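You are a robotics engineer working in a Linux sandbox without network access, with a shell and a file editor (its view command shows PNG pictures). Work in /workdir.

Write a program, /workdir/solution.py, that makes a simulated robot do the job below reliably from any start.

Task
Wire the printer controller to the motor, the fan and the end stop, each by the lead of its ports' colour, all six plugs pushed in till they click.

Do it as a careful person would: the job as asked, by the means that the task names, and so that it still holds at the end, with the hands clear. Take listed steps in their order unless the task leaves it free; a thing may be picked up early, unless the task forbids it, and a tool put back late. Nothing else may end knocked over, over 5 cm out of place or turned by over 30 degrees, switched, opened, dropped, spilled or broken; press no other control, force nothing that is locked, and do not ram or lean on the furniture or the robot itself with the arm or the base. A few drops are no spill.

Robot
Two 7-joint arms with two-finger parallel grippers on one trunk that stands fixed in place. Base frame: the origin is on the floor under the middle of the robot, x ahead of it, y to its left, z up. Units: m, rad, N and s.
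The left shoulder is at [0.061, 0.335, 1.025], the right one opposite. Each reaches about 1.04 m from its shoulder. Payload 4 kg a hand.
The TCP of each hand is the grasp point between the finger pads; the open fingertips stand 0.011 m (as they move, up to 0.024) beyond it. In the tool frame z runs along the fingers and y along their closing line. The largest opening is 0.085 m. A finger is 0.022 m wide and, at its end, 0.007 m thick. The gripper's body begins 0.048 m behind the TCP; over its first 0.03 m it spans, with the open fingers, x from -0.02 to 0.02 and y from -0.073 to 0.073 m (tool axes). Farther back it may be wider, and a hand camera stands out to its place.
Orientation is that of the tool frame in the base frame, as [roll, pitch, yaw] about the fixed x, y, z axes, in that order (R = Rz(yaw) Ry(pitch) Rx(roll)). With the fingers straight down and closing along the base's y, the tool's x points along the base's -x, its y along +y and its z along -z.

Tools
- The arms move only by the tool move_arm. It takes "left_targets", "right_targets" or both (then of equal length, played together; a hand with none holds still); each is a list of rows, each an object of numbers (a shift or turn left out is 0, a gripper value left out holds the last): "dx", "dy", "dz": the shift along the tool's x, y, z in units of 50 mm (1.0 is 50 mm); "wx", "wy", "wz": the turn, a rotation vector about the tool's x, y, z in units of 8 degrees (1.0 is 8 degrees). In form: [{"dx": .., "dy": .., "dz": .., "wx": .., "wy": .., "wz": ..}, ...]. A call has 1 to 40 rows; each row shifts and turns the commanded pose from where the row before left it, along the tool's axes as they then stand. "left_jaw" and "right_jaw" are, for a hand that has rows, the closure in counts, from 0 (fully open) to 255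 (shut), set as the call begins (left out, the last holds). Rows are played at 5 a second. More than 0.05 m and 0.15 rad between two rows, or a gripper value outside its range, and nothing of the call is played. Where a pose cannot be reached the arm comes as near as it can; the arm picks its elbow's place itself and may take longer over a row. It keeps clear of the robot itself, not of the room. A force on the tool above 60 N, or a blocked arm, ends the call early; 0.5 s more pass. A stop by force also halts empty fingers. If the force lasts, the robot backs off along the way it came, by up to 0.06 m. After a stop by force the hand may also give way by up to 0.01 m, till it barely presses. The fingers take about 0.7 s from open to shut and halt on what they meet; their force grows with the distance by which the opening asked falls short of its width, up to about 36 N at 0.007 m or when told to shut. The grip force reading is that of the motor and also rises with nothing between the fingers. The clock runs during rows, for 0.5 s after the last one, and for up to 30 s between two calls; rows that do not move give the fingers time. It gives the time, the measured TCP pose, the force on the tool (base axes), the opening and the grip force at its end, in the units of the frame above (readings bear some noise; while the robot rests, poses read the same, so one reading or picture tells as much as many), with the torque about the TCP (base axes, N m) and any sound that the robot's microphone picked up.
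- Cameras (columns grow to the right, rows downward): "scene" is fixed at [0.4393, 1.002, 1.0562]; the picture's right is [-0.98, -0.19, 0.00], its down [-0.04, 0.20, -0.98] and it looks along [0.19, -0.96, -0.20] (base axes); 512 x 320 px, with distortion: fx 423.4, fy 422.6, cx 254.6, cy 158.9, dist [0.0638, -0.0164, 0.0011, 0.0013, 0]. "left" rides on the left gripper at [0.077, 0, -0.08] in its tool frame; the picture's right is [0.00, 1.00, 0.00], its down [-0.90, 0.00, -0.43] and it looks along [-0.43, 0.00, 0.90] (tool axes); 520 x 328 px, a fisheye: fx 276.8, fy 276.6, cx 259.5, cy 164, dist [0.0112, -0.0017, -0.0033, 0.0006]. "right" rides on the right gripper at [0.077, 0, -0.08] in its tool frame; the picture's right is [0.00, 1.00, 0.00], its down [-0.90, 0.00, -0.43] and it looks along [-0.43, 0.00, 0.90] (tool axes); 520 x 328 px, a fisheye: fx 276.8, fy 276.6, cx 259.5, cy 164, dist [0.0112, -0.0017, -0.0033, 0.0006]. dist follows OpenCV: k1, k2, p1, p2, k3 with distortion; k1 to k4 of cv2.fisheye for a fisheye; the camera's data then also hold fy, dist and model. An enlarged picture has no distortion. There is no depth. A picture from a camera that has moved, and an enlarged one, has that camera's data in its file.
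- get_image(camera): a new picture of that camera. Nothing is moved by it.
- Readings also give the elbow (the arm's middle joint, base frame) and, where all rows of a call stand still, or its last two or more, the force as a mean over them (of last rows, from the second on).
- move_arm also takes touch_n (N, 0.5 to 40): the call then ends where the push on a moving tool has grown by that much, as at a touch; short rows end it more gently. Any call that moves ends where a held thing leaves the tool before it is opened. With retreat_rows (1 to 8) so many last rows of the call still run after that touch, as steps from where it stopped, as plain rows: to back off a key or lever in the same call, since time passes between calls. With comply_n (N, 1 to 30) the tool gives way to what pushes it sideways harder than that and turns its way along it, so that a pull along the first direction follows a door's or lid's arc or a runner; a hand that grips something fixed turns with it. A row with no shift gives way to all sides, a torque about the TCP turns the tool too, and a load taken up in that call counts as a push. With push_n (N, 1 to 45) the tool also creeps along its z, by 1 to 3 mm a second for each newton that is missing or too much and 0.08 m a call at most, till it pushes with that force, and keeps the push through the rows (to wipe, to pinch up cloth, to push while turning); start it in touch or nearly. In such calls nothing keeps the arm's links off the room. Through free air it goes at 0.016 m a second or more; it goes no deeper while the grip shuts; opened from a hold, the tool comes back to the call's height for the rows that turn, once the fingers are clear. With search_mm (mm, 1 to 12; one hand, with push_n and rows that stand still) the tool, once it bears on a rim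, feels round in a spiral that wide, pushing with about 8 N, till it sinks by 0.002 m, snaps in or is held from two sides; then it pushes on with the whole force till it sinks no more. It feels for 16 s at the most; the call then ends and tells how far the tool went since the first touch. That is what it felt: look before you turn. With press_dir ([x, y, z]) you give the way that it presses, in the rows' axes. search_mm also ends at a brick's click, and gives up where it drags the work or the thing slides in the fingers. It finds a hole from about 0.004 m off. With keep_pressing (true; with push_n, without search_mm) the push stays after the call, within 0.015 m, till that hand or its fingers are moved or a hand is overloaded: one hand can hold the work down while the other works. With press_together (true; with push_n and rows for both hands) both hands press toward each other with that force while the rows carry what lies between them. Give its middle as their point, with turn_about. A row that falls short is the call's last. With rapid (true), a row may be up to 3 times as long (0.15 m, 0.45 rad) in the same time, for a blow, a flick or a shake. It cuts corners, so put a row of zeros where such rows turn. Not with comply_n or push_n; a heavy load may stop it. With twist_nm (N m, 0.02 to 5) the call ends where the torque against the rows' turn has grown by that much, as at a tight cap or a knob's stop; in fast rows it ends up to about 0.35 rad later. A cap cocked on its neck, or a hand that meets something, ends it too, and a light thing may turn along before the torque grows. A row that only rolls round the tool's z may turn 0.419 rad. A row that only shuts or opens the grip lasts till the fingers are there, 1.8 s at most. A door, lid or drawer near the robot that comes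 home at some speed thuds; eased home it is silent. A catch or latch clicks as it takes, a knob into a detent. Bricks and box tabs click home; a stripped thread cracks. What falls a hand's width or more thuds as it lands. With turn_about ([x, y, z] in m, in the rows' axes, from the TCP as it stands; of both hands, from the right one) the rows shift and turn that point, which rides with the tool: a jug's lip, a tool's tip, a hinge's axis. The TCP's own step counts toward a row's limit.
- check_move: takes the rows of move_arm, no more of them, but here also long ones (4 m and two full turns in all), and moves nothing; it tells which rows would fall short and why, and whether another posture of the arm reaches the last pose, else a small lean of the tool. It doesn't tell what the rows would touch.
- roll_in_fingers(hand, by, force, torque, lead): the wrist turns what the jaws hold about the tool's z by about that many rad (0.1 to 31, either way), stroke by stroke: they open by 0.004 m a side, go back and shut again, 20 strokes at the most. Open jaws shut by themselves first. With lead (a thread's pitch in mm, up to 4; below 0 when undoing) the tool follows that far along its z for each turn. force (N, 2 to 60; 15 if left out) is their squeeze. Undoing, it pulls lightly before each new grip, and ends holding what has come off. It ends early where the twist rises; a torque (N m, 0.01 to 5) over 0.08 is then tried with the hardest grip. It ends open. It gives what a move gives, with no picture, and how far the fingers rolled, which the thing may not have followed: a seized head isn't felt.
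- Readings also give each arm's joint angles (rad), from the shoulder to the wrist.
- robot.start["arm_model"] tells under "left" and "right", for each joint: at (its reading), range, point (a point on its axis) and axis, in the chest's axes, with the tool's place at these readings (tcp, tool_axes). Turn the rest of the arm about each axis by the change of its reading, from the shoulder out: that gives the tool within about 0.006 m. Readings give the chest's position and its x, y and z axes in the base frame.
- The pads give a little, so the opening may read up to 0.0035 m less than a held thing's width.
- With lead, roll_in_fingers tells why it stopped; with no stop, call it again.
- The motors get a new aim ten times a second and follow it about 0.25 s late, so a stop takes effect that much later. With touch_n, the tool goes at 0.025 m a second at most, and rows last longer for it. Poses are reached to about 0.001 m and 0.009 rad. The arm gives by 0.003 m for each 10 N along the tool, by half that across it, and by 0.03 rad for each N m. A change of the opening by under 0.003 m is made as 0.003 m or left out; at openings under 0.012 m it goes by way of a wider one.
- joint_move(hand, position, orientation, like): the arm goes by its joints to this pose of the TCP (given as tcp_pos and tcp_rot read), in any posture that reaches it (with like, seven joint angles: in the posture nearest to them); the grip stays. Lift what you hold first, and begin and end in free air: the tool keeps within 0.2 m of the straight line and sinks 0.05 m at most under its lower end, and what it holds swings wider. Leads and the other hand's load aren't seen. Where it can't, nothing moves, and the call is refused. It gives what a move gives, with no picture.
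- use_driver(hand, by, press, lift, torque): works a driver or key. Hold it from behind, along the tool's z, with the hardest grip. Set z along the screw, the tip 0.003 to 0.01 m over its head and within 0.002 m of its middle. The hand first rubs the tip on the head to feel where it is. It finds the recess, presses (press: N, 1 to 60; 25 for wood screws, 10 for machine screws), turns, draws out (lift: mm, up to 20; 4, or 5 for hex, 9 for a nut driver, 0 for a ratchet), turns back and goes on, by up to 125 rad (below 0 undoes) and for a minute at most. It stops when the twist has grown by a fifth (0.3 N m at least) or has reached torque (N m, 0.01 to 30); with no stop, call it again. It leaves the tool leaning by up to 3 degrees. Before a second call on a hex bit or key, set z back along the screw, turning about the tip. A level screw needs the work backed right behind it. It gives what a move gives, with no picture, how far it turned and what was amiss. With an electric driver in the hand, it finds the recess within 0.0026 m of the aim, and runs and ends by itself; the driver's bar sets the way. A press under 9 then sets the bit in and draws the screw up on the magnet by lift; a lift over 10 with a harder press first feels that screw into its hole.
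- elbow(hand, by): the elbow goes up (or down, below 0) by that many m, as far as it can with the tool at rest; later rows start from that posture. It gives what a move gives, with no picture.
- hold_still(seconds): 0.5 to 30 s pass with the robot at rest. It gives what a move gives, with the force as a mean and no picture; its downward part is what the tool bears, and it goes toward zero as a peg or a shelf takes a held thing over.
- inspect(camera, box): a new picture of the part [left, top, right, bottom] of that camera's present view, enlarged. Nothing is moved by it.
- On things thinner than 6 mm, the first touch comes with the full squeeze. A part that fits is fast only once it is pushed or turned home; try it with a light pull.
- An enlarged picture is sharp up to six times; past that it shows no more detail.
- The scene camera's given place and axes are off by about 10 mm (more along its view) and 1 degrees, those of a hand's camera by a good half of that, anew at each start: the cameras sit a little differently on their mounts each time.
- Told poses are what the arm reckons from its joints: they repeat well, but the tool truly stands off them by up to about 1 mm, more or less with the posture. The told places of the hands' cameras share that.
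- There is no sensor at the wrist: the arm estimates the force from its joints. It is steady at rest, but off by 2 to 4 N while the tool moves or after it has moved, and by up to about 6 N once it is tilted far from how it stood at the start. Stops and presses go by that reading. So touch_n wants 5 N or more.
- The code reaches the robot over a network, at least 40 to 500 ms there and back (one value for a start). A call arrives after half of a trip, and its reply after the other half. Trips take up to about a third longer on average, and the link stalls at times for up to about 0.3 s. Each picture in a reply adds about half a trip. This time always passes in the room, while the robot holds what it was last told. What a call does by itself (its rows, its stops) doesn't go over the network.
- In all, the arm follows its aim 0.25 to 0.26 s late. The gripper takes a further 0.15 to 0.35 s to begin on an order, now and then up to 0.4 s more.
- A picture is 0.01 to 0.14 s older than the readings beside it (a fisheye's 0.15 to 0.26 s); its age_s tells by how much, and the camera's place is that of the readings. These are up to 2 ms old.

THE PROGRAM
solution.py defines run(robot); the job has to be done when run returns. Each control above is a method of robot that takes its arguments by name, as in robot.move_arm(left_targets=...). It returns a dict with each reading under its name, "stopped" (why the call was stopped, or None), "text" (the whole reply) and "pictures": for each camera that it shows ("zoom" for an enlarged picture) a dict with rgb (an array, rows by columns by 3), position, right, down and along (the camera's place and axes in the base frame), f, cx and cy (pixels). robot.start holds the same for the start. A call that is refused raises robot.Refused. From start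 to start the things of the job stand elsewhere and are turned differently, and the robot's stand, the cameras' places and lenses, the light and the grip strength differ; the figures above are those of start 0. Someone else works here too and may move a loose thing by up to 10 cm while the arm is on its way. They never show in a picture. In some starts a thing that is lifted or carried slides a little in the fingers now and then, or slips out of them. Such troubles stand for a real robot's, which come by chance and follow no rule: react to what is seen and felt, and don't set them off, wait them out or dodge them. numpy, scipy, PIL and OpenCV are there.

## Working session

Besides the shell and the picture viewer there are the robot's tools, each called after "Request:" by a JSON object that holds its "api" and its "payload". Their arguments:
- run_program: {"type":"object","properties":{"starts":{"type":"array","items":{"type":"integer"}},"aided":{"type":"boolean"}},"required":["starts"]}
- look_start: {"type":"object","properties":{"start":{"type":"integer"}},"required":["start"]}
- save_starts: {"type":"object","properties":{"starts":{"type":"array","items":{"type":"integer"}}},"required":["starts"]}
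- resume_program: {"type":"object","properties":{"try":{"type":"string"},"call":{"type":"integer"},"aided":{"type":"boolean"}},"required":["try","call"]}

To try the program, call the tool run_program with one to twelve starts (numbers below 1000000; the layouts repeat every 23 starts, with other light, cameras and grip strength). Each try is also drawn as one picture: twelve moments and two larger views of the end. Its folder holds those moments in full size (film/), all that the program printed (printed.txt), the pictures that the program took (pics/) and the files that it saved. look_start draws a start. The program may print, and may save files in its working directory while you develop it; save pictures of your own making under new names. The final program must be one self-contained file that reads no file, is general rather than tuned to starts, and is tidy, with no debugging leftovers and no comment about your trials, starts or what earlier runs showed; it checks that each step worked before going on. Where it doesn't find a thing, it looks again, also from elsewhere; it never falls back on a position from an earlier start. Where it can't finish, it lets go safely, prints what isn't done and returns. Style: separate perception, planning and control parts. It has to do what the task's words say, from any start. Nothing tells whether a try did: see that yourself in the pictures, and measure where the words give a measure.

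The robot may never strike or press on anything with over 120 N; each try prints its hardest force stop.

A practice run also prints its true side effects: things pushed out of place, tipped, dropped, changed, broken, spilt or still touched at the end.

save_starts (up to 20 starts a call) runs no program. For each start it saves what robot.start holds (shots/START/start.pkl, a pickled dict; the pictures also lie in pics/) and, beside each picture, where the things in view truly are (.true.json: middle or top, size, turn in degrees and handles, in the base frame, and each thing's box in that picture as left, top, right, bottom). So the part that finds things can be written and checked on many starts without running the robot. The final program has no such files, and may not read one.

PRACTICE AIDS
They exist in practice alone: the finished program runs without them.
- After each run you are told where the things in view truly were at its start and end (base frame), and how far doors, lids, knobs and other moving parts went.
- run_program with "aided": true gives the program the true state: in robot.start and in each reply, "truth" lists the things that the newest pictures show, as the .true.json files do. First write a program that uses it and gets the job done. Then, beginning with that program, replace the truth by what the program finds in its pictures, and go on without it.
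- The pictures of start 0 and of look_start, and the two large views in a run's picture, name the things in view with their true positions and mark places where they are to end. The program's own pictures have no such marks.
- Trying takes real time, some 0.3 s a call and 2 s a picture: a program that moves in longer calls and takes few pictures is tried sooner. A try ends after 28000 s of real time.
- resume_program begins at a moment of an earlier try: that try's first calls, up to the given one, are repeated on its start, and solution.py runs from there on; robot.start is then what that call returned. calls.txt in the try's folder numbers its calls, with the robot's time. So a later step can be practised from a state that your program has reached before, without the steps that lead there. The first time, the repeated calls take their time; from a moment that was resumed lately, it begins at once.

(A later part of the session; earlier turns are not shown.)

```bash
cd /workdir; cat src/d_control.py | head -520
```

```text
# ----------------------------------------------------------------- control

MOST_STEPS, MOST_OBSTRUCTIONS = 26, 3
PRESS_FORCES, FEELING_FORCE, RESTING_FORCE = (29, 36, 44), 12, 4
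HOME = Pose([0.42, 0.15, 1.1], hand_axes())
AHEAD = Pose([0.41, 0.3, 1.1], hand_axes())  # with the hand here, the upper arm can stand almost upright
AHEAD_JOINTS = (1.3, 0.3, 1.5, 1.6, -0.3, 1.5, -2.8)  # the elbow on the robot's side, the shoulder in mid range


class Setback(Exception):
    """A step did not work out."""


def tcp(reading, hand):
    return Pose(reading[f"{hand}_tcp_pos"], Rotation.from_euler("xyz", reading[f"{hand}_tcp_rot"]).as_matrix())


def rows_along(start, waypoints, step):
    """The rows of move_arm that lead from start through the waypoints."""
    rows = []
    for waypoint in waypoints:
        for pose in between(start, waypoint, step):
            change = (start.inverse() @ pose).vector() / np.repeat([50 * MM, 8 * DEG], 3)
            rows.append(dict(zip(("dx", "dy", "dz", "wx", "wy", "wz"), change.tolist())))
            start = pose
    return rows


class Arm:
    """The left arm with its gripper and its camera."""

    def __init__(self, robot):
        self.robot = robot
        self.reading = robot.start
        self.lens = View(robot.start["pictures"]["left"])
        self.told_camera = self.told.inverse() @ self.lens.told
        self.mount = Pose()  # the camera, from its told place
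        self.middle = Pose()  # the middle between the fingers, from the told TCP
        self.sounds = []

    @property
    def told(self):
        return tcp(self.reading, "left")

    @property
    def pose(self):
        return self.told @ self.middle

    @property
    def camera(self):
        return self.middle.inverse() @ self.told_camera @ self.mount

    @property
    def opening(self):
        return self.reading["left_opening"]

    @property
    def twist(self):
        return self.reading["left_joint angles"][6]

    @property
    def clicked(self):
        """Whether the last plug that was heard went in rather than out."""
        return re.findall("snap|pop", " ".join(self.sounds))[-1:] == ["snap"]

    def play(self, rows, **options):
        """Plays rows; False if they were cut short."""
        for first in range(0, len(rows), 40):
            self.reading = self.robot.move_arm(left_targets=rows[first:first + 40], **options)
            self.sounds += re.findall(r"heard: (.*)", self.reading["text"])
            if self.reading["stopped"]:
                return False
        return True

    def move(self, *waypoints, step=30 * MM, **options):
        waypoints = [waypoint @ self.middle.inverse() for waypoint in waypoints]
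        return self.play(rows_along(self.told, waypoints, step) + [{}] * 2, **options)

    def creep(self, target, direction, distances, **options):
        """Closes in on target along direction in stages, each of which takes out the last one's error."""
        return all(self.move(target.moved(-distance * MM * direction), step=3 * MM, **options)
                   for distance in distances)

    def press(self, direction, force, **options):
        self.play([{}] * 8, push_n=force, press_dir=(direction @ self.pose.R).tolist(), **options)

    def grip(self, opening):
        counts = int(np.clip(255 * (1 - opening / FULL_OPENING), 0, 255))
        self.play([{}] * 6, left_jaw=counts)

    def look(self, points=None):
        """A picture, enlarged around the points if any are given."""
        if points is None:
            return View(self.robot.get_image(camera="left")["pictures"]["left"], self.mount)
        pixels = np.clip(self.lens.project(points, self.pose @ self.camera), 0, self.lens.size)
        half = np.maximum(np.ptp(pixels, axis=0) / 2, 44)
        middle = np.clip((pixels.min(0) + pixels.max(0)) / 2, half, self.lens.size - half)
        box = [int(value) for value in (*(middle - half), *(middle + half))]
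        return View(self.robot.inspect(camera="left", box=box)["pictures"]["zoom"], self.mount)

    def find_middle(self):
        """Shuts the empty fingers and sees where they meet."""
        self.grip(0)
        aside = find_seam(self.look(self.pose(SEAM)), self.pose)
        if aside is not None:
            self.middle = self.middle.moved([0, aside, 0])

    def tuck_elbow(self):
        shift = elbow_shift(self.pose, np.array(self.reading["left_elbow"]))
        if abs(shift) > 0.03:
            self.reading = self.robot.elbow(hand="left", by=float(shift))

    def make_ready(self):
        """Moves the right hand out of the way and gives the left arm's joints room to turn both ways."""
        right = tcp(self.reading, "right")
        rest = Pose([0.32, -0.36, 1.1], right.R)
        self.reading = self.robot.move_arm(right_targets=rows_along(right, [rest], 30 * MM))
        self.move(AHEAD)
        self.reading = self.robot.elbow(hand="left", by=0.3)
        with suppress(self.robot.Refused):
            self.change_posture(AHEAD_JOINTS)
        self.move(HOME)
        if abs(self.twist) > np.pi / 2:
            self.flip_wrist()

    def change_posture(self, joints):
        self.reading = self.robot.joint_move(hand="left", position=self.reading["left_tcp_pos"],
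                                             orientation=self.reading["left_tcp_rot"], like=list(joints))

    def make_wrist_room(self, goal):
        """Changes the wrist's posture, high above the bench, if its last joint would come to its end before goal."""
        twist = self.twist + wrist_turn([self.pose, *between(self.pose, goal, 50 * MM)])
        if abs(twist) > MOST_TWIST:
            high = self.pose.moved(max(HOME.p[2] - 0.1 - self.pose.p[2], 0) * UP)
            self.move(within_reach(high, high.p), Pose(HOME.p, hand_axes(self.pose.heading + np.pi)))
            self.move(Pose(HOME.p, turn((self.twist - np.sign(twist) * np.pi / 2) * UP) @ self.pose.R))
            self.flip_wrist()

    def flip_wrist(self):
        """Changes to the wrist's other posture, with the hand almost in line with the forearm, so it swings little."""
        hand = self.pose
        wrist = withdrawn(hand, WRIST_BEHIND_TCP).p
        forearm = unit(wrist - self.reading["left_elbow"])
        bend = np.arccos(hand.R[:, 2] @ forearm)
        self.move(Pose(wrist, turn(unit(np.cross(hand.R[:, 2], forearm)) * (bend - 0.3))) @ hand.moved(-wrist))
        joints = np.array(self.reading["left_joint angles"]) * [1, 1, 1, 1, 1, -1, 1] + [0, 0, 0, 0, np.pi, 0, np.pi]
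        self.change_posture(wrapped(joints).tolist())
        self.move(hand)


class Job:
    """The steps of the work. Each checks its outcome and raises Setback if that is not as meant."""

    def __init__(self, robot):
        self.arm = Arm(robot)
        self.row = None
        self.views = []  # of the bench, from the last survey
        self.load = None  # the plug between the fingers, in the hand's frame
        self.taken = None  # that plug where it was taken up
        self.hanging = {}  # by port, plugs that stick in it but are not home
        self.reseated = []  # ports whose plugs have been pressed a second time
        self.misses = []  # the hand's poses at grips that failed
        self.unclear = []  # where a close look could not make a plug out
        self.spots = []  # where plugs have been laid down
        self.port = None  # where the plug in work belongs
        self.obstructions = 0  # how often the arm has met something on its way
        self.attempts = dict.fromkeys(COLOURS, 0)
        self.tugs = dict.fromkeys(COLOURS, 0)

    def travel(self, goal, opening=None, careful=False):
        """Goes to goal over the things on the bench. A careful hand stops if its lead snags."""
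        if self.load is None:
            self.arm.make_wrist_room(goal)
        waypoints = route(self.row, self.arm.pose, goal, max(opening or 0, self.arm.opening))
        options = {"touch_n": 10} if careful else {}
        if opening is not None:
            options["left_jaw"] = int(255 * (1 - opening / FULL_OPENING))
        if not self.arm.move(*waypoints, **options):
            self.obstructions += not careful
            raise Setback("the hand was stopped on its way")

    def look_with(self, hand, points):
        self.travel(hand, FULL_OPENING)
        view = self.arm.look(points)
        self.arm.tuck_elbow()
        return view

    def look_from(self, target, heading, slant, distance, points):
        """A picture of the points from that side, or from more in front if the hand has no room there."""
        for heading, slant in ((heading, slant), (self.row.heading, slant), (self.row.heading, 35 * DEG)):
            if hand := free_view(self.row, self.arm.camera, target, heading, slant, distance):
                return self.look_with(hand, points)
        return self.arm.look()

    # Finding things.

    def find_boxes(self):
        for x, y in ((0.68, 0.28), (0.62, 0.1), (0.78, 0.25), (0.5, 0.28), (0.62, -0.1)):
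            self.arm.move(viewing_pose(self.arm.camera, np.array([x, y, TYPICAL_BENCH]), 0, 15 * DEG, 0.45))
            guess = find_controller(self.arm.look())
            if guess is None:
                continue
            for aside, slant, distance in ((0, 50, 0.34), (-0.05, 58, 0.4), (0.05, 45, 0.3)):
                self.arm.move(viewing_pose(self.arm.camera, guess([0, aside, 0]), guess.heading, slant * DEG, distance))
                self.row = find_row(self.arm.look(guess(corners([0, -0.3, -0.06], [0, 0.3, 0.06]))), guess)
                if self.row and self.measure_ports():
                    return
        self.row = None
        raise Setback("the boxes were not found")

    def measure_ports(self):
        """Measures the ports closely, and with them the camera's mount; False if a box was not seen well."""
        row, sightings = self.row, []
        for box, pose in sorted(row.boxes.items(), key=lambda item: row.frame.inverse()(item[1].p)[1]):
            ports = [port for port in row.ports if port.box == box]
            patches = np.vstack([port.pose(corners([0, -0.032, -0.027], [0, 0.032, 0.027])) for port in ports])
            angles = [(0, 35), (0, 62), (-35, 45), (35, 45), (-18, 55), (18, 55)]
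            wanted, seen = (4 if box == "controller" else 2), 0
            for aside, slant in angles:
                view = self.look_from(pose.p, row.heading + aside * DEG, slant * DEG, 0.19, patches)
                found = [(view, port, measure_patch(view, port)) for port in ports]
                found = [sighting for sighting in found if sighting[2] is not None]
                sightings += found
                seen += bool(found)
                if seen == wanted:
                    break
            if not seen:
                return False
        self.arm.mount, self.row, misfits = calibrate(row, sightings)
        return np.median(misfits) < 0.5 * MM

    def survey(self):
        """The loose plugs of the leads that are not done."""
        row = self.row
        wanted = {colour: sum(not port.filled for port in row.ports_of(colour)) for colour in COLOURS}
        found = {colour: [] for colour in COLOURS if wanted[colour]}
        stations = sorted([(-0.11, -0.12, 0), (-0.11, 0.12, 0)],
                          key=lambda station: np.linalg.norm(row.frame(station) - self.arm.pose.p))
        stations += [(-0.04, 0.26, 0), (-0.04, -0.26, 0), (-0.03, 0, 0), (-0.24, 0, 0)]
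        self.views = []
        for station in stations:
            area = row.frame(station + corners([-0.15, -0.2, 0], [0.15, 0.2, 0]))
            self.views.append(self.look_from(row.frame(station), row.heading, 15 * DEG, 0.37, area))
            for colour in found:
                new = find_plugs(self.views[-1], row, colour)
                for plug in new:
                    plug.score -= 0.1 * count_near(plug.pose, self.unclear, 20 * MM)
                found[colour] = distinct(found[colour] + new)[:wanted[colour]]
            sure = 0.7 if len(self.views) > 1 else 0.85
            if sum(plug.score > sure for plugs in found.values() for plug in plugs) == sum(wanted.values()):
                break
        plugs = sum(found.values(), [])
        pair_with_ports(row, plugs)
        return plugs

    def check_ports(self, ports):
        """Looks whether each port has its plug. One counts as home only if it was also heard to click."""
        for box, pose in self.row.boxes.items():
            pending = [port for port in ports if port.box == box]
            for aside, slant in ((0, 15), (-30, 25), (30, 25)):
                if not pending:
                    break
                area = np.vstack([port.pose(corners([-0.045, -0.02, 0], [0.01, 0.02, 0])) for port in pending])
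                view = self.look_from(area.mean(0), pose.heading + aside * DEG, slant * DEG, 0.2, area)
                for port in list(pending):
                    plug = locate_in_port(view, port)
                    self.hanging.pop(port, None)
                    if plug and not (port.filled and gap_at(port, plug) < (2 if port in self.reseated else 1) * MM):
                        self.hanging[port] = plug
                    if plug or not port.filled:
                        pending.remove(port)
            for port in pending:
                port.filled = False

    def look_closely(self, plug):
        """The plug as seen from above and from two sides."""
        area = plug.pose(corners([-0.06, -0.035, 0], [0.025, 0.035, 0.03]))
        views = [self.look_with(hand, area) for hand in close_views(self.row, self.arm.camera, plug.middle)[::-1]]
        found = locate_loose(views[::-1], self.row, plug) if views else None
        if found is None:
            self.unclear.append(plug.pose)
            raise Setback(f"the {plug.colour} plug was not found on a close look")
        return found

    # Handling.

    def lower_onto(self, grip):
        """Brings the open fingers down to a grip on the bench, by feel."""
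        arm, down = self.arm, grip.hand.R[:, 2]
        self.travel(withdrawn(grip.hand, APPROACH), grip.opening)
        if arm.creep(grip.hand, down, (18, 12), touch_n=8):
            arm.creep(grip.hand, down, (0,) if grip.style.height else (2, -3), touch_n=6)
        if (grip.hand.p - arm.pose.p) @ down > 3 * MM:
            self.misses.append(grip.hand)
            raise Setback("the fingers came down on something")

    def close_on(self, plug, grip):
        """Shuts the fingers on a plug that lies between them, and notes how they hold it."""
        arm = self.arm
        arm.grip(0)
        if not PLUG_HEIGHT - 2 * MM < arm.opening < grip.width + 1.5 * MM:
            self.misses.append(grip.hand)
            raise Setback(f"the fingers did not close on the {plug.colour} plug alone")
        self.load = Plug(plug.colour, arm.pose.inverse() @ plug.pose)
        if abs(self.load.pose.R[1, 1]) > 0.7:
            self.load.pose = squared(self.load.pose)

    def pick(self, plug, grip):
        """Takes a plug from the bench and lifts it."""
        self.lower_onto(grip)
        self.close_on(plug, grip)
        self.taken = plug
        if not grip.style.roll and abs(plug.pose.R[2, 2] - 1) < 1e-4:
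            seen = self.look_in_hand((3, 1, 0.02, 0.02, 0.02, 0.02))
            self.load = seen if seen.score > 0.4 else self.load
        self.lift()

    def regrip(self):
        """Rests the plug on the bench between the barely opened fingers, and takes it again squarely."""
        arm, colour = self.arm, self.load.colour
        plug = Plug(colour, self.bring_down(to_stay=False))
        self.release(PLUG_WIDTH[colour] + 2 * REGRIP_STYLE.gap)
        seen = locate_released(arm.look(plug.pose(corners([-0.04, -0.015, -0.006], [0.025, 0.015, 0.006]))), plug)
        if seen is None:
            raise Setback(f"the {colour} plug did not stay between the fingers")
        plug.pose = level([*seen.pose.p[:2], plug.pose.p[2]], seen.pose.heading)
        grip = place_grip(REGRIP_STYLE, plug.pose, PLUG_WIDTH[colour], PLUG_HEIGHT, self.row.bench)
        arm.move(*slide_to(arm.pose, grip.hand, plug.pose.R[:, 0]), step=2 * MM, touch_n=7)
        self.close_on(plug, grip)
        self.load = self.look_in_hand((4, 1, 0.5, 0.3, 2, 0.3))
        if self.load.score < 0.4:
            self.load = None
            raise Setback(f"the {colour} plug moved as the fingers shut")
        self.lift()

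    def holds_well(self, port):
        square = -1.5 * MM < self.arm.opening - PLUG_WIDTH[port.colour] < 0.45 * MM
        return square and is_good_hold(self.row, port, self.load.pose, 4 * MM)

    def look_in_hand(self, leeway):
        hand, load = self.arm.pose, self.load
        view = self.arm.look((hand @ load.pose)(corners([-28 * MM, -13 * MM, -9 * MM], [12 * MM, 13 * MM, 9 * MM])))
        return locate_in_hand(view, hand, self.arm.opening, load.colour, load.pose, leeway)

    def lift(self):
        """Draws the plug back a little, from under anything that lies on it, and raises it."""
        hand = self.arm.pose
        back = hand.moved(-12 * MM * (hand @ self.load.pose).R[:, 0] + 4 * MM * UP)
        if not self.arm.move(back, withdrawn(back, APPROACH), touch_n=9):
            self.misses.append(hand)
            raise Setback(f"the {self.load.colour} lead did not come up freely")

    def release(self, opening):
        if self.load:
            self.port.plug_at = (self.arm.pose @ self.load.pose).p
        self.load = None
        self.arm.grip(opening)

    def let_go(self):
        """Opens the fingers a little and draws them out from among the leads."""
        arm = self.arm
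        self.release(arm.opening + 10 * MM)
        if arm.pose.p[2] < self.row.bench + 0.08:
            arm.move(withdrawn(arm.pose, APPROACH), step=10 * MM)

    def lower_load(self):
        """Lowers the plug till it or a finger touches."""
        arm = self.arm
        lowest = min(arm.pose(fingertips(arm.opening))[:, 2].min(), (arm.pose @ self.load.pose).p[2] - PLUG_HEIGHT / 2)
        arm.move(arm.pose.moved((self.row.bench + 1 * MM - lowest) * UP), step=3 * MM, touch_n=7)

    def bring_down(self, to_stay):
        """Takes the plug to a free spot on the bench, which is returned, and still holds it.

        The lead's other end follows somewhat, so the spot is chosen anew from above it.
        A plug that is taken backward goes past the spot first, which takes the spring out of its cable.
        """
        arm, row, held = self.arm, self.row, self.load.pose
        surroundings = [Surroundings(self.views, row, self.taken)]
        spot = free_spot(row, self.port, self.taken.pose, surroundings, self.spots, held, to_stay)
        self.travel(resting_hand(spot, held).moved(45 * MM * UP), careful=True)
        plug = Plug(self.load.colour, arm.pose @ held)
        surroundings.append(Surroundings([arm.look()], row, plug))
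        spot = free_spot(row, self.port, spot, surroundings, self.spots, held, to_stay)
        self.spots.append(spot)
        over = resting_hand(spot, held).moved(20 * MM * UP)
        backward = np.clip((self.taken.pose.p - spot.p) @ spot.R[:, 0], 0, 30 * MM)
        past = over.moved(-backward * spot.R[:, 0])
        if not arm.move(past.moved(25 * MM * UP), past, over, step=10 * MM, touch_n=10):
            raise Setback(f"the {plug.colour} plug did not get to a free spot")
        self.lower_load()
        return spot

    def check_hold(self, port):
        """Looks at the plug in the hand anew, in case it has slid or rolled."""
        colour, held = self.load.colour, self.load.pose
        if self.arm.opening < PLUG_WIDTH[colour] - 1.5 * MM:
            raise Setback(f"the {colour} plug slipped in the fingers")
        askew = self.arm.opening > PLUG_WIDTH[colour] + 0.35 * MM
        seen = self.look_in_hand((3, 1, 3, 8 if askew else 0.3, 8, 0.3))
        if seen.score < 0.45:
            raise Setback(f"the {colour} plug was not seen well between the fingers")
        self.load.pose = updated_hold(held, seen.pose, self.arm.camera.p)
        if not is_good_hold(self.row, port, self.load.pose, 8 * MM):
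            raise Setback(f"the {colour} plug slid too far in the fingers")

    def press_on(self, port, forces=PRESS_FORCES):
        """Presses the plug to the bottom of the port, harder till it clicks, and eases off. True if it has clicked."""
        arm, axis = self.arm, port.pose.R[:, 0]
        for force in forces:
            arm.press(axis, force)
            if arm.clicked:
                break
        arm.press(axis, RESTING_FORCE)
        return arm.clicked

    def push_home(self, port, feel):
        """One push into the port, straight or feeling round for the slot. True if the plug clicked."""
        arm, axis = self.arm, port.pose.R[:, 0]
        seated = port.pose @ self.load.pose.inverse()
        arm.move(seated.moved(-26 * MM * axis), step=10 * MM, touch_n=12)
        arm.creep(seated, axis, (20, 15, 10.5), touch_n=8)
        arm.sounds.clear()
        if feel:
            arm.press(axis, FEELING_FORCE, search_mm=4)
        else:
            arm.move(seated.moved(11 * MM * axis), step=1.2 * MM, touch_n=21)
        at_the_slot = arm.clicked or (seated.p - arm.pose.p) @ axis < NOSE_LENGTH + 1.5 * MM
        return at_the_slot and self.press_on(port)

    def insert(self, port):
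        """Seats the plug that the hand holds, and lets go of it."""
        arm = self.arm
        for attempt in range(3):
            waiting = port.pose @ Pose([-55 * MM, 0, 0])
            hand = within_reach(waiting @ self.load.pose.inverse(), waiting.p)
            if attempt:
                arm.move(hand, step=5 * MM, touch_n=12)
            else:
                self.travel(hand, careful=True)
            self.check_hold(port)
            if self.push_home(port, feel=attempt == 1):
                port.filled = True
                return self.let_go()
            self.draw_out(port)
        raise Setback(f"the plug did not click into {port}")

    def draw_out(self, port):
        """Pulls the plug straight back. The second move makes up for what the arm had given under a push."""
        out = self.arm.pose.moved(-26 * MM * port.pose.R[:, 0])
        if not all(self.arm.move(out, step=1.5 * MM, touch_n=40) for _ in range(2)):
            self.load = None
            raise Setback(f"the plug did not come out of {port}")
        port.filled = False

    def take_hold(self, port, pose, roll):
        """Shuts the fingers on the plug that sticks in a port at pose."""
        arm, hand = self.arm, grip_in_port(pose, roll)
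        width = PLUG_WIDTH[port.colour] * np.cos(roll) + PLUG_HEIGHT * abs(np.sin(roll))
        self.travel(withdrawn(hand, APPROACH), width + 8 * MM)
        if not arm.creep(hand, hand.R[:, 2], (22, 8, 0), touch_n=10):
            raise Setback(f"the fingers met something on their way to {port}")
        arm.grip(0)
        if abs(arm.opening - width) > 2 * MM:
            raise Setback(f"the fingers got no hold on the plug in {port}")
        self.taken, self.load = Plug(port.colour, pose), Plug(port.colour, arm.pose.inverse() @ pose)

    def transfer(self, source, target):
        """Takes the plug out of one port, with the hand rolled as the other calls for, and seats it there."""
        self.take_hold(source, source.pose, roll_for(target))
        self.draw_out(source)
        self.insert(target)

    def reseat(self, port, plug):
        """Presses on a plug that is not quite home. If it has not clicked even then, it is put in anew."""
        clicked_before = port.filled and port not in self.reseated
        self.take_hold(port, plug.pose, roll_for(port))
        self.reseated.append(port)
        self.arm.sounds.clear()
        if self.press_on(port, PRESS_FORCES[:1] if clicked_before else PRESS_FORCES) or clicked_before:
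            port.filled = True
            return self.let_go()
        self.draw_out(port)
        self.insert(port)

    def tug(self, plug):
        """Moves a plug that can't be gripped toward a free spot by its cable."""
        arm = self.arm
        self.tugs[plug.colour] += 1
        view = arm.look(plug.pose(corners([-0.17, -0.1, 0], [0, 0.1, 0])))
        grips = [cable_grip(self.row, plug, seen, self.misses) for seen in (view, *self.views)]
        grip = next((grip for grip in grips if grip), None)
        if grip is None:
            raise Setback(f"there is no way to take hold of the {plug.colour} lead")
        spot = free_spot(self.row, self.port, plug.pose, [Surroundings(self.views, self.row, plug)], self.spots)
        self.lower_onto(grip)
        arm.grip(0)
        self.misses.append(grip.hand)
        if arm.opening < CABLE_WIDTH / 2:
            raise Setback(f"the fingers missed the {plug.colour} cable")
        shift = tug_shift(self.row, plug, arm.pose([0, 0, TIPS_BEYOND_TCP]), spot)
        raised = arm.pose.moved(4 * MM * UP)
        arm.move(raised, raised.moved(shift), touch_n=7)
        self.port.plug_at = plug.middle + arm.pose.p - raised.p
        self.let_go()

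    def recover(self):
        """Frees the hand. A plug is laid down at a free spot if the hand gets there, a cable where it is."""
        try:
            if self.load and self.arm.opening > PLUG_HEIGHT - 2 * MM:
                self.bring_down(to_stay=True)
            elif self.load and self.arm.opening > CABLE_WIDTH / 4:
                self.lower_load()
        except Setback:
            self.lower_load()
        self.let_go()

    # The whole.

    def step(self):
```

```bash
cd /workdir; sed -n 519,601p src/d_control.py; diff -r src /tmp/src_032 && echo same; ls runs | tail -5
```

```text
    def step(self):
        """Brings one plug nearer to its port."""
        row = self.row
        if self.hanging:
            self.port, plug = self.hanging.popitem()
            return self.reseat(self.port, plug)
        for colour in COLOURS:
            controller, device = row.ports_of(colour)
            if controller.filled and not device.filled and roll_for(device) and self.attempts[colour] < 12:
                self.port = device
                return self.transfer(controller, device)
        plugs = self.survey()
        if not plugs:
            raise Setback("no loose plug was found")
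        plug = next_plug(row, plugs, self.misses, self.attempts)
        plugs.remove(plug)
        self.port, port = plug.port, first_stop(row, plug.port)
        if count_near(plug.pose, self.unclear, 20 * MM) > 1:
            return self.tug(plug)
        plug = self.look_closely(plug)
        limit = EASY_GRIP if self.tugs[plug.colour] < 2 else HARD_GRIP
        grip = plug_grip(row, plug, port, Surroundings(plug.views, row, plug, plugs), self.misses, limit)
        if grip is None:
            return self.tug(plug)
        self.pick(plug, grip)
        for _ in range(2):
            if not self.holds_well(port):
                self.regrip()
        self.insert(port)

    def undone(self):
        return [port for port in self.row.ports if not port.filled or port in self.hanging]

    def work(self):
        self.arm.make_ready()
        self.find_boxes()
        self.arm.find_middle()
        self.wire()

    def wire(self):
        ports, unsure = self.row.ports, []
        self.port = ports[0]
        for _ in range(MOST_STEPS):
            try:
                self.check_ports(unsure)
                if not self.undone():
                    return
                unsure = []
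                self.step()
                if all(port.filled for port in ports):
                    unsure = ports
            except (Setback, self.arm.robot.Refused) as setback:
                print(f"Setback: {setback}.")
                self.recover()
                unsure = unsure or self.row.ports_of(self.port.colour)
            self.attempts[self.port.colour] += 1
            if self.obstructions >= MOST_OBSTRUCTIONS:
                raise Setback("something is in the arm's way")

    def finish(self):
        """Empties the hand and takes it clear of the work."""
        if self.row:
            if self.load:
                self.recover()
            self.travel(viewing_pose(self.arm.camera, self.row.frame([-0.1, 0, 0]), self.row.heading, 30 * DEG, 0.4),
                        FULL_OPENING)

    def report(self):
        if self.row is None:
            return "Not done: no lead is wired."
        undone = ", ".join(map(str, self.undone()))
        return f"Not done: {undone}." if undone else "Done: all six plugs clicked and are seen to be home."


def run(robot):
    job = Job(robot)
    for part in (job.work, job.finish):
        try:
            part()
        except (Setback, robot.Refused) as trouble:
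            print(f"Stopped: {trouble}.")
    print(job.report())
same
032_start1030
032_start1031
032_start1032
032_start1033
032_start1034
```

```bash
cd /workdir; cat src/b_perception.py | head -300
```

```text
# -------------------------------------------------------------- perception

class View:
    """A picture with its camera. mount corrects the camera's told place."""

    def __init__(self, picture, mount=Pose()):
        axes = np.array([picture["right"], picture["down"], picture["along"]]).T
        self.told = Pose(picture["position"], Rotation.from_matrix(axes).as_matrix())
        self.pose = self.told @ mount
        self.rgb = picture["rgb"].astype(np.float32)
        self.focal = np.array([picture["f"], picture.get("fy", picture["f"])])
        self.centre = np.array([picture["cx"], picture["cy"]])
        self.fisheye = np.array(picture["dist"]) if picture.get("model") == "fisheye" else None
        self.size = np.array(self.rgb.shape[1::-1])

    def _lens(self, angle):
        return angle * (1 + angle ** 2 * np.polyval(self.fisheye[::-1], angle ** 2))

    def project(self, points, pose=None):
        local = (pose or self.pose).inverse()(points)
        across, depth = local[..., :2], local[..., 2:]
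        if self.fisheye is None:
            flat = across / np.maximum(depth, 1e-3)
        else:
            angle = np.arctan2(np.linalg.norm(across, axis=-1, keepdims=True), depth)
            flat = unit(across) * self._lens(np.minimum(angle, 1.3))
        return flat * self.focal + self.centre

    def on_plane(self, pixels, height):
        """Where the rays through the pixels meet a level plane."""
        flat = (np.asarray(pixels, float) - self.centre) / self.focal
        if self.fisheye is not None:
            angles = np.linspace(0, 1.3, 200)
            radius = np.linalg.norm(flat, axis=-1, keepdims=True)
            flat = unit(flat) * np.tan(np.interp(radius, self._lens(angles), angles))
        rays = np.concatenate([flat, np.ones_like(flat[..., :1])], -1) @ self.pose.R.T
        return self.pose.p + rays * (height - self.pose.p[2]) / np.minimum(rays[..., 2:], -1e-3)

    def scale(self, point):
        """Pixels to the metre at a point."""
        return self.focal[0] / np.linalg.norm(point - self.pose.p)

    def shows(self, points):
        pixels = self.project(points)
        return np.all((pixels >= 0) & (pixels <= self.size - 1), -1)

    def at(self, layer, points):
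        return sample(layer, self.project(points))

    def silhouette(self, points, grow=0.0):
        """The mask of the points' convex hull, grown by so many metres."""
        mask = np.zeros(self.rgb.shape[:2], np.uint8)
        hull = cv2.convexHull(np.clip(self.project(points), -3000, 3000).round().astype(np.int32))
        cv2.fillConvexPoly(mask, hull, 1)
        rim = int(round(2 * grow * self.scale(np.mean(points, 0))))
        if rim:
            cv2.polylines(mask, [hull], True, 1, min(rim, 200))
        return mask > 0

    @cached_property
    def smooth(self):
        return cv2.GaussianBlur(self.rgb, (0, 0), 0.7)

    @cached_property
    def brightness(self):
        return self.smooth.mean(-1)

    @cached_property
    def tint(self):
        """For each colour, its surplus over the others. It mixes linearly across an edge."""
        r, g, b = np.moveaxis(self.smooth, -1, 0)
        return {"blue": b - r, "red": r - g, "yellow": g - b}

    @cached_property
    def strength(self):
        """For each colour, how surely a pixel has it, from 0 to 1, whatever the shade."""
        r, g, b = np.moveaxis(self.smooth + 4, -1, 0)

        def ramp(value, low, high):
            return np.clip((value - low) / (high - low), 0, 1)

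        lit = ramp(self.smooth.max(-1), 25, 45)
        return {
            "blue": lit * ramp(1 - r / b, 0.15, 0.45) * ramp(1 - g / b, 0.05, 0.2) * ramp(g / r, 0.9, 1.05),
            "red": lit * ramp(1 - np.maximum(g, b) / r, 0.25, 0.55) * ramp(1 - (g - b) / r, 0.72, 0.82),
            "yellow": lit * ramp(1 - b / g, 0.35, 0.6) * ramp(g / r, 0.55, 0.68) * ramp(r / g, 0.95, 1.05),
            "teal": lit * ramp(1 - r / g, 0.06, 0.4) * ramp(g / b, 0.75, 0.87) * ramp(b / g, 0.64, 0.76),
        }

    @cached_property
    def leads(self):
        return np.max([self.strength[colour] for colour in COLOURS], 0)


def sample(layer, pixels):
    return map_coordinates(np.asarray(layer, np.float32), [pixels[..., 1], pixels[..., 0]], order=1, mode="nearest")


def outlines(mask):
    return cv2.findContours(mask.astype(np.uint8), cv2.RETR_EXTERNAL, cv2.CHAIN_APPROX_NONE)[0]


def find_edges(layer, pixels, normals, reach, gate=None):
    """Where the layer falls off along each outward normal, and by how much a pixel.

    With a gate, only edges count that have the gate high inside and low outside.
    """
    steps = np.arange(-reach - 4, reach + 4.25, 0.5)
    line = pixels[:, None] + steps[:, None] * normals[:, None]
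    fall = np.maximum(-2 * gaussian_filter1d(sample(layer, line), 1.5, axis=1, order=1), 0)
    merit = fall * (abs(steps) <= reach) / (1 + (steps / reach) ** 2)
    if gate is not None:
        step = 3 * normals[:, None]
        merit *= np.maximum(sample(gate, line - step) - sample(gate, line + step), 0)
    best = merit.argmax(1)
    each = np.arange(len(best))
    peak = np.maximum(fall - 0.4 * fall[each, best, None], 0) * (abs(steps - steps[best, None]) <= 2.5)
    offset = peak @ steps / np.maximum(peak.sum(1), 1e-9)
    return pixels + offset[:, None] * normals, merit[each, best]


# The row of boxes.

def find_controller(view):
    """A rough pose of the controller's middle port, from its teal lid and the side where the leads lie."""
    top = TYPICAL_BENCH + PORT_HEIGHT + BLOCKS["controller"][0][1][2] * MM
    masks = [cv2.morphologyEx((view.strength["teal"] > least).astype(np.uint8), cv2.MORPH_CLOSE, np.ones((5, 5)))
             for least in (0.5, 0.25, 0.75)]
    leads = view.on_plane(np.argwhere(view.leads > 0.6)[:, ::-1], TYPICAL_BENCH)
    for outline in (shape for mask in masks for shape in sorted(outlines(mask), key=cv2.contourArea)[:-4:-1]):
        lid = cv2.convexHull(view.on_plane(outline[:, 0], top)[:, :2].astype(np.float32))
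        middle, sides, angle = cv2.minAreaRect(lid)
        long, short = max(sides), min(sides)
        if not (0.115 < long < 0.19 and 0.045 < short < 0.09 and cv2.contourArea(lid) > 0.7 * long * short):
            continue
        pose = level([*middle, TYPICAL_BENCH + PORT_HEIGHT], angle * DEG + (sides[0] > sides[1]) * np.pi / 2)
        local = pose.inverse()(leads)
        sides_of_leads = local[(abs(local[:, 1]) < 0.3) & (abs(abs(local[:, 0]) - 0.17) < 0.12), 0]
        if len(sides_of_leads) > 50:
            facing = pose.heading + np.pi * (np.mean(sides_of_leads > 0) > 0.5)
            return level(pose.p, facing) @ Pose([-short / 2, 0, 0])
    return None


def slotted_blobs(view, colour):
    """The middles of the colour's blobs that have a dark slot in them."""
    middles = []
    for outline in outlines(view.strength[colour] > 0.5):
        hull = cv2.convexHull(outline)
        moments = cv2.moments(hull)
        if moments["m00"] < 40 or cv2.contourArea(outline) < 0.6 * moments["m00"]:
            continue
        middle = np.array([moments["m10"], moments["m01"]]) / moments["m00"]
        ring = middle + 0.75 * (hull[:, 0] - middle)
        value = view.smooth.max(-1)
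        if sample(value, middle[None])[0] < 0.8 * np.median(sample(value, ring)):
            middles.append(middle)
    return middles


def find_row(view, guess):
    """The row from a picture of its front. guess is the rough pose of the controller's middle port."""
    blobs = {colour: slotted_blobs(view, colour) for colour in COLOURS}
    ports = np.outer([1, 0, -1], [0, PORT_PITCH, 0])
    fits = []
    for triple in itertools.product(*blobs.values()):
        seen = view.on_plane(np.array(triple), guess.p[2])
        if np.linalg.norm(seen - guess(ports), axis=1).max() < 0.09:
            fit = least_squares(lambda x: (view.project(level(x[:3], x[3])(ports)) - triple).ravel(),
                                [*seen[1], guess.heading])
            if fit.cost < 3 and abs(fit.x[2] - guess.p[2]) < 0.08:
                fits.append(fit)
    if not fits:
        return None
    x = min(fits, key=lambda fit: fit.cost).x
    boxes = {"controller": level(x[:3], x[3])}
    for colour in COLOURS:
        points = view.on_plane(np.array(blobs[colour]), x[2])
        local = boxes["controller"].inverse()(points)
        misfit = abs(local[:, 0]) + ((abs(local[:, 1]) < 0.085) | (abs(local[:, 1]) > 0.4))
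        if misfit.min() > 0.04:
            return None
        boxes[DEVICE[colour]] = level(points[misfit.argmin()], x[3])
    return Row(boxes)


def patch_corners(pose):
    return pose(np.array([[0, -1, -1], [0, 1, -1], [0, 1, 1], [0, -1, 1]]) * [0, *PATCH_SIZE] / 2)


def measure_patch(view, port):
    """The pixels of the four corners of a port's patch, or None unless all its sides are seen."""
    expected = view.project(patch_corners(port.pose))
    area = cv2.contourArea(expected.astype(np.float32))
    shapes = [shape for shape in outlines(view.strength[port.colour] > 0.5)
              if 0.7 < cv2.contourArea(shape) / area < 1.4]
    if not shapes:
        return None
    shape = min(shapes, key=lambda shape: np.linalg.norm(shape.mean((0, 1)) - expected.mean(0)))
    quad = cv2.approxPolyDP(shape, 0.02 * cv2.arcLength(shape, True), True)[:, 0].astype(float)
    if len(quad) != 4 or quad.min() < 4 or (quad > view.size - 5).any():
        return None
    middle = quad.mean(0)
    order = [np.linalg.norm(quad - middle - corner, axis=1).argmin() for corner in expected - expected.mean(0)]
    if len(set(order)) < 4:
        return None
    lines = []
    for a, b in zip(quad[order], np.roll(quad[order], -1, 0)):
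        normal = unit((b - a)[::-1] * [1, -1])
        normal *= np.sign(normal @ (a - middle))
        along = a + np.linspace(0.1, 0.9, 30)[:, None] * (b - a)
        edge, _ = find_edges(view.tint[port.colour], along, np.tile(normal, (30, 1)), 5)
        _, spread, axes = np.linalg.svd(edge - edge.mean(0))
        if spread[1] / np.sqrt(30) > 0.4:
            return None
        lines.append(np.r_[axes[1], -axes[1] @ edge.mean(0)])
    crossings = np.cross(np.roll(lines, 1, 0), lines)
    return crossings[:, :2] / crossings[:, 2:]


def calibrate(row, sightings):
    """Fits the camera's mount and the boxes to sightings (view, port, corner pixels).

    Returns the mount, the new row and each sighting's misfit in metres.
    """
    names = list(row.boxes)

    def unpack(x):
        boxes = {name: level(x[6 + 4 * k:9 + 4 * k], x[9 + 4 * k]) for k, name in enumerate(names)}
        return Pose.from_vector(x[:6]), Row(boxes)

    def misfits(x):
        mount, fitted = unpack(x)
        return np.array([
            (view.project(patch_corners(fitted.ports[row.ports.index(port)].pose), view.told @ mount) - pixels)
            / view.scale(port.pose.p) for view, port, pixels in sightings])

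    start = np.r_[np.zeros(6), np.ravel([[*pose.p, pose.heading] for pose in row.boxes.values()])]
    leeway = np.r_[[6 * MM] * 3, [0.7 * DEG] * 3, [0.05] * (4 * len(names))]

    def residuals(x):
        return np.r_[misfits(x).ravel() / (0.1 * MM), (x - start) / leeway]

    x = least_squares(residuals, start, x_scale=leeway).x
    x = least_squares(residuals, x, x_scale=leeway, loss="cauchy").x
    return *unpack(x), np.sqrt((misfits(x) ** 2).mean((1, 2)))


def find_seam(view, hand):
    """How far the dark seam between the shut fingers lies along the hand's y, or None."""
    shifts = np.outer(np.arange(-90, 91) * 0.1 * MM, [0, 1, 0])
    shade = gaussian_filter1d(view.at(view.brightness, hand(np.linspace(*SEAM, 12) + shifts[:, None])).mean(1), 5)
    contrast = np.minimum(shade[:-60], shade[60:]) / (shade[30:-30] + 1)
    return shifts[30 + contrast.argmax(), 1] if contrast.max() > 1.4 else None


# The plugs.

def hidden_by_row(view, row):
    """The mask of the boxes and of the plugs that are seated in them."""
    return np.any([view.silhouette(pose(corners(low, high))) for pose, low, high in row.blocks()], 0)


def match_plug(view, colour, middle, hidden):
    """The level pose near middle (a body's centre) that looks most like a plug, with a score of up to 1."""
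    half = PLUG_WIDTH[colour] / 2
    parts = [
        grid(np.array([-19, -15, -11, -7, -3]) * MM, [2.5 * MM - half, 0, half - 2.5 * MM], [0]),
        grid(np.array([-25, -28, -31, -34, -38]) * MM, [0], [0]),
        np.vstack([grid(np.array([-18, -11, -4]) * MM, [-half - 4.5 * MM, half + 4.5 * MM], [0]),
                   grid([-28 * MM], [-7 * MM, 7 * MM], [0]), grid([6 * MM, 9 * MM], [-3 * MM, 3 * MM], [0])]),
        grid([4.5 * MM, 5.5 * MM], [-1.5 * MM, 1.5 * MM], [2.5 * MM]),
        grid([5 * MM], [-half - 2 * MM, half + 2 * MM], [0]),
    ]
    shifts = middle + grid(*[np.arange(-4.5, 5, 1.5) * MM] * 2, [0])
    turns = turn(np.outer(np.arange(0, 360, 5) * DEG, UP))

    def read(layer, part):
        offsets = np.einsum("hij,pj->hpi", turns, part + [PLUG_LENGTH / 2, 0, 0])
        return view.at(layer, shifts[:, None, None] + offsets).mean(-1)

    own = view.strength[colour] * ~hidden
    covered = np.maximum(own, 0.6 * view.leads * ~hidden)
    body, tail, outside = read(covered, parts[0]), read(covered, parts[1]), read(own, parts[2])
    nose = np.clip(read(view.brightness, parts[3]) / (read(view.brightness, parts[4]) + 1) - 1, 0, 0.3) / 0.3
    score = 0.45 * body + 0.3 * tail + 0.25 * nose * (1 - read(view.leads, parts[3])) - 0.45 * outside
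    i, k = np.unravel_index(score.argmax(), score.shape)
    return Plug(colour, Pose(shifts[i], turns[k]) @ Pose([PLUG_LENGTH / 2, 0, 0]), score[i, k], (view,))


def bench_points(row, height):
    """A millimetre grid over the bench in front of the row."""
    xs, ys = np.arange(-400, 120) * MM, np.arange(-500, 500) * MM
    return row.frame(grid(xs, ys, [height])).reshape(len(xs), len(ys), 3)


def from_above(view, layers, points):
    pixels = view.project(points).astype(np.float32)
    return [cv2.remap(layer, pixels, None, cv2.INTER_LINEAR) for layer in layers]
```

```bash
cd /workdir; sed -n 301,560p src/b_perception.py
```

```text
def find_plugs(view, row, colour):
    """A lead's loose plugs on the bench: its thick places that have a nose and a tail."""
    hidden = hidden_by_row(view, row)
    points = bench_points(row, PLUG_HEIGHT / 2)
    own, every = from_above(view, [view.strength[colour] * ~hidden, view.leads * ~hidden], points)
    solid = cv2.morphologyEx((every > 0.5).astype(np.uint8), cv2.MORPH_CLOSE, np.ones((3, 3)))
    _, labels, extents, _ = cv2.connectedComponentsWithStats(solid)
    on_a_lead = np.hypot(extents[:, cv2.CC_STAT_WIDTH], extents[:, cv2.CC_STAT_HEIGHT])[labels] > 48
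    share = cv2.GaussianBlur(own, (0, 0), 5) * on_a_lead * (cv2.distanceTransform(solid, cv2.DIST_L2, 5) >= 4.5)
    plugs = []
    for _ in range(6):
        i, k = np.unravel_index(share.argmax(), share.shape)
        if share[i, k] < 0.4:
            break
        cv2.circle(share, (int(k), int(i)), 13, 0, -1)
        plugs.append(match_plug(view, colour, points[i, k], hidden))
    return [plug for plug in plugs if plug.score > 0.55 and not is_a_boot(plug, view, row)]


def is_a_boot(plug, view, row):
    """Whether what was taken for a loose plug is the boot of a seated one."""
    return any(sample(view.silhouette(port.pose(corners(*tail_box(15 * MM))), 3 * MM), view.project([plug.middle]))
               for port in row.ports_of(plug.colour) if port.filled)


def find_cable(view, row, colour):
    """Level poses along the straight stretches of a lead's cable, each with x along the cable."""
    points = bench_points(row, CABLE_WIDTH / 2)
    own, = from_above(view, [view.strength[colour] * ~hidden_by_row(view, row)], points)
    cells = points[own > 0.5]
    poses = []
    for cell in cells[::7]:
        near = cells[np.linalg.norm(cells - cell, axis=1) < 11 * MM]
        middle = near.mean(0)
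        if len(near) < 30 or any(np.linalg.norm(middle - pose.p) < 10 * MM for pose in poses):
            continue
        _, spread, axes = np.linalg.svd(near - middle, full_matrices=False)
        along, across = spread[:2] / np.sqrt(len(near))
        if along > 5.5 * MM and across < 2 * MM:
            poses.append(level(middle, np.arctan2(axes[0, 1], axes[0, 0])))
    return poses


def other_leads(view, row, plug):
    """Where the picture shows any lead but the plug and the first stretch of its cable."""
    own = view.silhouette(plug.pose(corners(*body_box(plug.colour))), 2 * MM)
    own |= view.silhouette(plug.pose(corners([-70 * MM, -9 * MM, -4 * MM], [-PLUG_LENGTH, 9 * MM, 2 * MM])))
    layers = [view.strength[colour] * ~(own & (colour == plug.colour)) for colour in COLOURS]
    return np.max(layers, 0) * ~hidden_by_row(view, row)


class Surroundings:
    """The space that leads take up around a plug, carved out of the views. neighbours are other loose plugs."""

    def __init__(self, views, row, plug, neighbours=()):
        self.views = views
        self.neighbours = neighbours
        self.others = [other_leads(view, row, plug) for view in views]

    def covered(self, points):
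        """How surely any view shows another lead at each point."""
        return np.max([view.at(others, points) * view.shows(points)
                       for view, others in zip(self.views, self.others)], 0)

    def occupied(self, points):
        """Whether each point is at a neighbour's nose, or has another lead's colour in all views that show it."""
        shown = np.array([view.shows(points) for view in self.views])
        coloured = np.array([view.at(view.leads, points) > 0.5 for view in self.views])
        taken = (coloured | ~shown).all(0) & (self.covered(points) > 0.5)
        for neighbour in self.neighbours:
            local = neighbour.pose.inverse()(points)
            taken |= np.linalg.norm(local - np.clip(local, *nose_box(neighbour.colour)), axis=-1) < 1.5 * MM
        return taken


def distinct(plugs):
    """The best of each group of sightings of one plug, best first."""
    kept = []
    for plug in sorted(plugs, key=lambda plug: -plug.score):
        if all(np.linalg.norm(plug.middle - other.middle) > 14 * MM for other in kept):
            kept.append(plug)
    return kept


def box_outline(view, pose, low, high, rounding):
    """Points on the outline of a rounded box as the view sees it, their outward normals and their edges' numbers."""
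    eye = pose.inverse()(view.pose.p)
    low, high = low + rounding, high - rounding
    points, normals, edges = [], [], []
    for axis in range(3):
        across = [k for k in range(3) if k != axis]
        for number, sides in enumerate(itertools.product((-1, 1), repeat=2)):
            outward = np.zeros(3)
            outward[across] = sides
            corner = np.where(outward > 0, high, low)
            facing = ((eye - corner) * outward)[across] > 0
            if facing[0] == facing[1]:
                continue
            count = max(int((high - low)[axis] / (0.5 * MM)), 3)
            line = np.tile(corner, (count, 1))
            line[:, axis] = np.linspace(low[axis] + 0.4 * MM, high[axis] - 0.4 * MM, count)
            normal = unit(np.cross(np.eye(3)[axis], corner - eye))
            normal *= np.sign(normal @ outward)
            points.append(line + rounding * normal)
            normals.append(np.tile(normal, (count, 1)))
            edges.append(np.full(count, 4 * axis + number))
    return np.vstack(points), np.vstack(normals), np.concatenate(edges)


def plug_edges(view, colour, pose, reach, usable=None):
    """Pairs the outline of a plug at pose with edges in the picture, up to reach metres off.

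    usable tells of points in space whether an edge may be sought there.
    Returns the model's points, the pixels found, their normals, and which of them were clear edges.
    """
    body, nose = body_box(colour) + np.array([[RIM_GLOSS], [-RIM_GLOSS]]), nose_box(colour)
    tail = view.silhouette(pose(corners(*tail_box(25 * MM))), 1 * MM)
    body_mask = view.silhouette(pose(corners(*body)), 0.3 * MM)
    found = []
    for box, rounding, excluded, layer, gate in (
            (body, PLUG_ROUNDING, tail, view.tint[colour], view.strength[colour]),
            (nose, 0.0, body_mask, view.brightness * (1 - 0.7 * view.leads), None)):
        points, normals, edges = box_outline(view, pose, *box, rounding)
        pixels = view.project(pose(points))
        on_rib = (edges < 4) & (abs(points[:, 0] + 15 * MM) < 4.2 * MM)
        use = (sample(excluded, pixels) < 0.5) & ~on_rib & view.shows(pose(points))
        if usable:
            use &= usable(pose(points))
        points, pixels = points[use], pixels[use]
        normals = unit(view.project(pose(points + 0.1 * MM * normals[use])) - pixels)
        edge, merit = find_edges(layer, pixels, normals, max(reach * view.scale(pose.p), 2.0), gate)
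        found.append((points, edge, normals, merit > 3))
    return [np.concatenate(part) for part in zip(*found)]


def fit_plug(views, colour, guess, leeway, reach=3 * MM, usable=None, roll=0.0):
    """The plug whose outline fits the pictures; its score is the share of the outline that was matched.

    leeway tells how far it may be from guess: along and about its own x, y and z, rolled about x by roll.
    The pictures after the first may each be shifted a little.
    """
    leeway = np.r_[np.array(leeway) * np.repeat([MM, DEG], 3), [0.4 * MM] * (2 * len(views) - 2)]
    x, axes = np.zeros(len(leeway)), Pose(R=turn([roll, 0, 0]))

    def pose_at(x):
        return guess @ axes @ Pose.from_vector(x) @ axes.inverse()

    for reach in (reach, reach / 2, 1 * MM, 0.6 * MM, 0.5 * MM):
        edges = [plug_edges(view, colour, pose_at(x), reach, usable) for view in views]
        clear = np.concatenate([found[3] for found in edges])
        if clear.sum() < 12:
            return Plug(colour, guess, 0.0, views)

        def misfit(x):
            pose, shifts = pose_at(x), np.r_[0, 0, x[6:]].reshape(-1, 2)
            offsets = [((view.project(pose(points)) - edge) / view.scale(guess.p) + shift) * normals
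                       for view, shift, (points, edge, normals, _) in zip(views, shifts, edges)]
            return np.vstack(offsets).sum(1)[clear]

        def residuals(x):
            soft = misfit(x) / (0.3 * reach)
            return np.r_[np.sign(soft) * np.sqrt(np.log1p(soft ** 2) * 25 * len(views) / len(soft)), x / leeway]

        x = least_squares(residuals, x, x_scale=leeway, max_nfev=15).x
    return Plug(colour, pose_at(x), np.sum(abs(misfit(x)) < 0.25 * MM) / len(clear), views)


def raised_guess(views, plug):
    """The height and pitch, along the first view's line of sight, at which all views agree best with a plug."""
    sight = views[0].pose.p - plug.middle
    inside = grid(np.array([-20, -14, -8, -2]) * MM, [-3 * MM, 3 * MM], [-3 * MM, 3 * MM])
    inside = np.vstack([inside, grid(np.arange(-36, -22, 2) * MM, [0], [0])])
    poses = [Pose(plug.middle + rise * sight / sight[2], plug.pose.R @ turn([0, pitch, 0])) @ Pose([along, 0, 0])
             for rise, pitch, along in grid(np.arange(0, 45, 2.5) * MM, np.arange(-20, 61, 10) * DEG,
                                            PLUG_LENGTH / 2 + np.array([-3, 0, 3]) * MM)]
    points = np.array([pose(inside) for pose in poses])
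    agreement = sum(view.at(cv2.GaussianBlur(view.strength[plug.colour], (0, 0), 1.5 * MM * view.scale(plug.middle)),
                            points).mean(1) for view in views)
    return poses[agreement.argmax()]


def locate_loose(views, row, guess):
    """The loose plug near guess, or None. The first view is from above; the others tell if it is raised or tilted."""
    rough = find_plugs(views[0], row, guess.colour)
    if not rough:
        return None
    rough = min(rough, key=lambda plug: np.linalg.norm(plug.middle - guess.middle))
    flat = fit_plug(views[:1], rough.colour, rough.pose, (3, 3, 0.02, 0.02, 0.02, 8))
    if flat.score < 0.9:
        raised = raised_guess(views, rough)
        starts = [flat.pose] + [raised @ Pose(R=turn([roll, 0, 0])) for roll in np.arange(-60, 91, 30) * DEG]
        free = max((fit_plug(views, rough.colour, start, (4, 3, 3, 20, 15, 10)) for start in starts),
                   key=lambda plug: plug.score)
        if np.abs((flat.pose.inverse() @ free.pose).vector()[2:5] / [1.2 * MM, 4 * DEG, 4 * DEG]).max() > 1:
            return Plug(free.colour, right_way_up(free.pose), free.score, views) if free.score > 0.4 else None
    return Plug(flat.colour, flat.pose, flat.score, views) if flat.score > 0.4 else None


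def right_way_up(pose):
    """A plug is the same either way up; this is the pose with its z upward."""
    return pose if pose.R[2, 2] > 0 else Pose(pose.p, pose.R * [1, -1, -1])


def locate_in_hand(view, hand, opening, colour, held, leeway):
    """The plug between the pads, in the hand's frame, by those of its edges that stand free of them.

    In leeway, x is along the plug and y across the pads.
    """
    def free_of_pads(points):
        across = hand.inverse()(points)[:, 1]
        return abs(across - (across.min() + across.max()) / 2) < opening / 2 - 1 * MM

    def fit(guess):
        roll = np.arctan(held.R[1, 2] / held.R[1, 1])
        return fit_plug([view], colour, hand @ guess, leeway, 4 * MM, free_of_pads, roll)

    def best_of(first, others):
        """The fit from the first guess, unless another is clearly better."""
        return max([first, *map(fit, others)], key=lambda plug: plug.score + 0.05 * (plug is first))

    plug = fit(held)
    if plug.score < 0.9:
        plug = best_of(plug, (held.moved([0, aside * MM, 0]) for aside in (-2, 2)))
    if plug.score < 0.8 and leeway[4] > 1:
        plug = best_of(plug, (Pose(held([along * MM, 0, 0]), turn([0, pitch * DEG, 0]) @ held.R)
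                              for along, pitch in grid([0, -6, 6], [0, -15, 15])))
    return Plug(colour, hand.inverse() @ plug.pose, plug.score)


def locate_released(view, plug):
    """A plug that has been released between the fingers, where its cable may have pushed it along, or None."""
    fits = [fit_plug([view], plug.colour, plug.pose @ Pose([along, 0, 0]), (4, 2, 0.5, 0.3, 2, 6), 4 * MM)
            for along in np.arange(-18, 19, 6) * MM]
    best = max(fits, key=lambda fit: fit.score)
    return best if best.score > 0.4 else None


def locate_in_port(view, port):
    """The plug that is in the port, wholly or in part, or None."""
    fits = [fit_plug([view], port.colour, port.pose @ Pose([-out, 0, 0]), (3, 1, 0.3, 1, 2, 5), 2.5 * MM,
                     usable=lambda points: port.pose.inverse()(points)[:, 0] < -7 * MM)
            for out in (0, 4 * MM)]
    plug = max(fits, key=lambda plug: plug.score)
    return plug if plug.score > 0.5 else None


def gap_at(port, plug):
    """How far a plug stands short of the bottom of its port."""
    return -port.pose.inverse()(plug.pose.p)[0]
```

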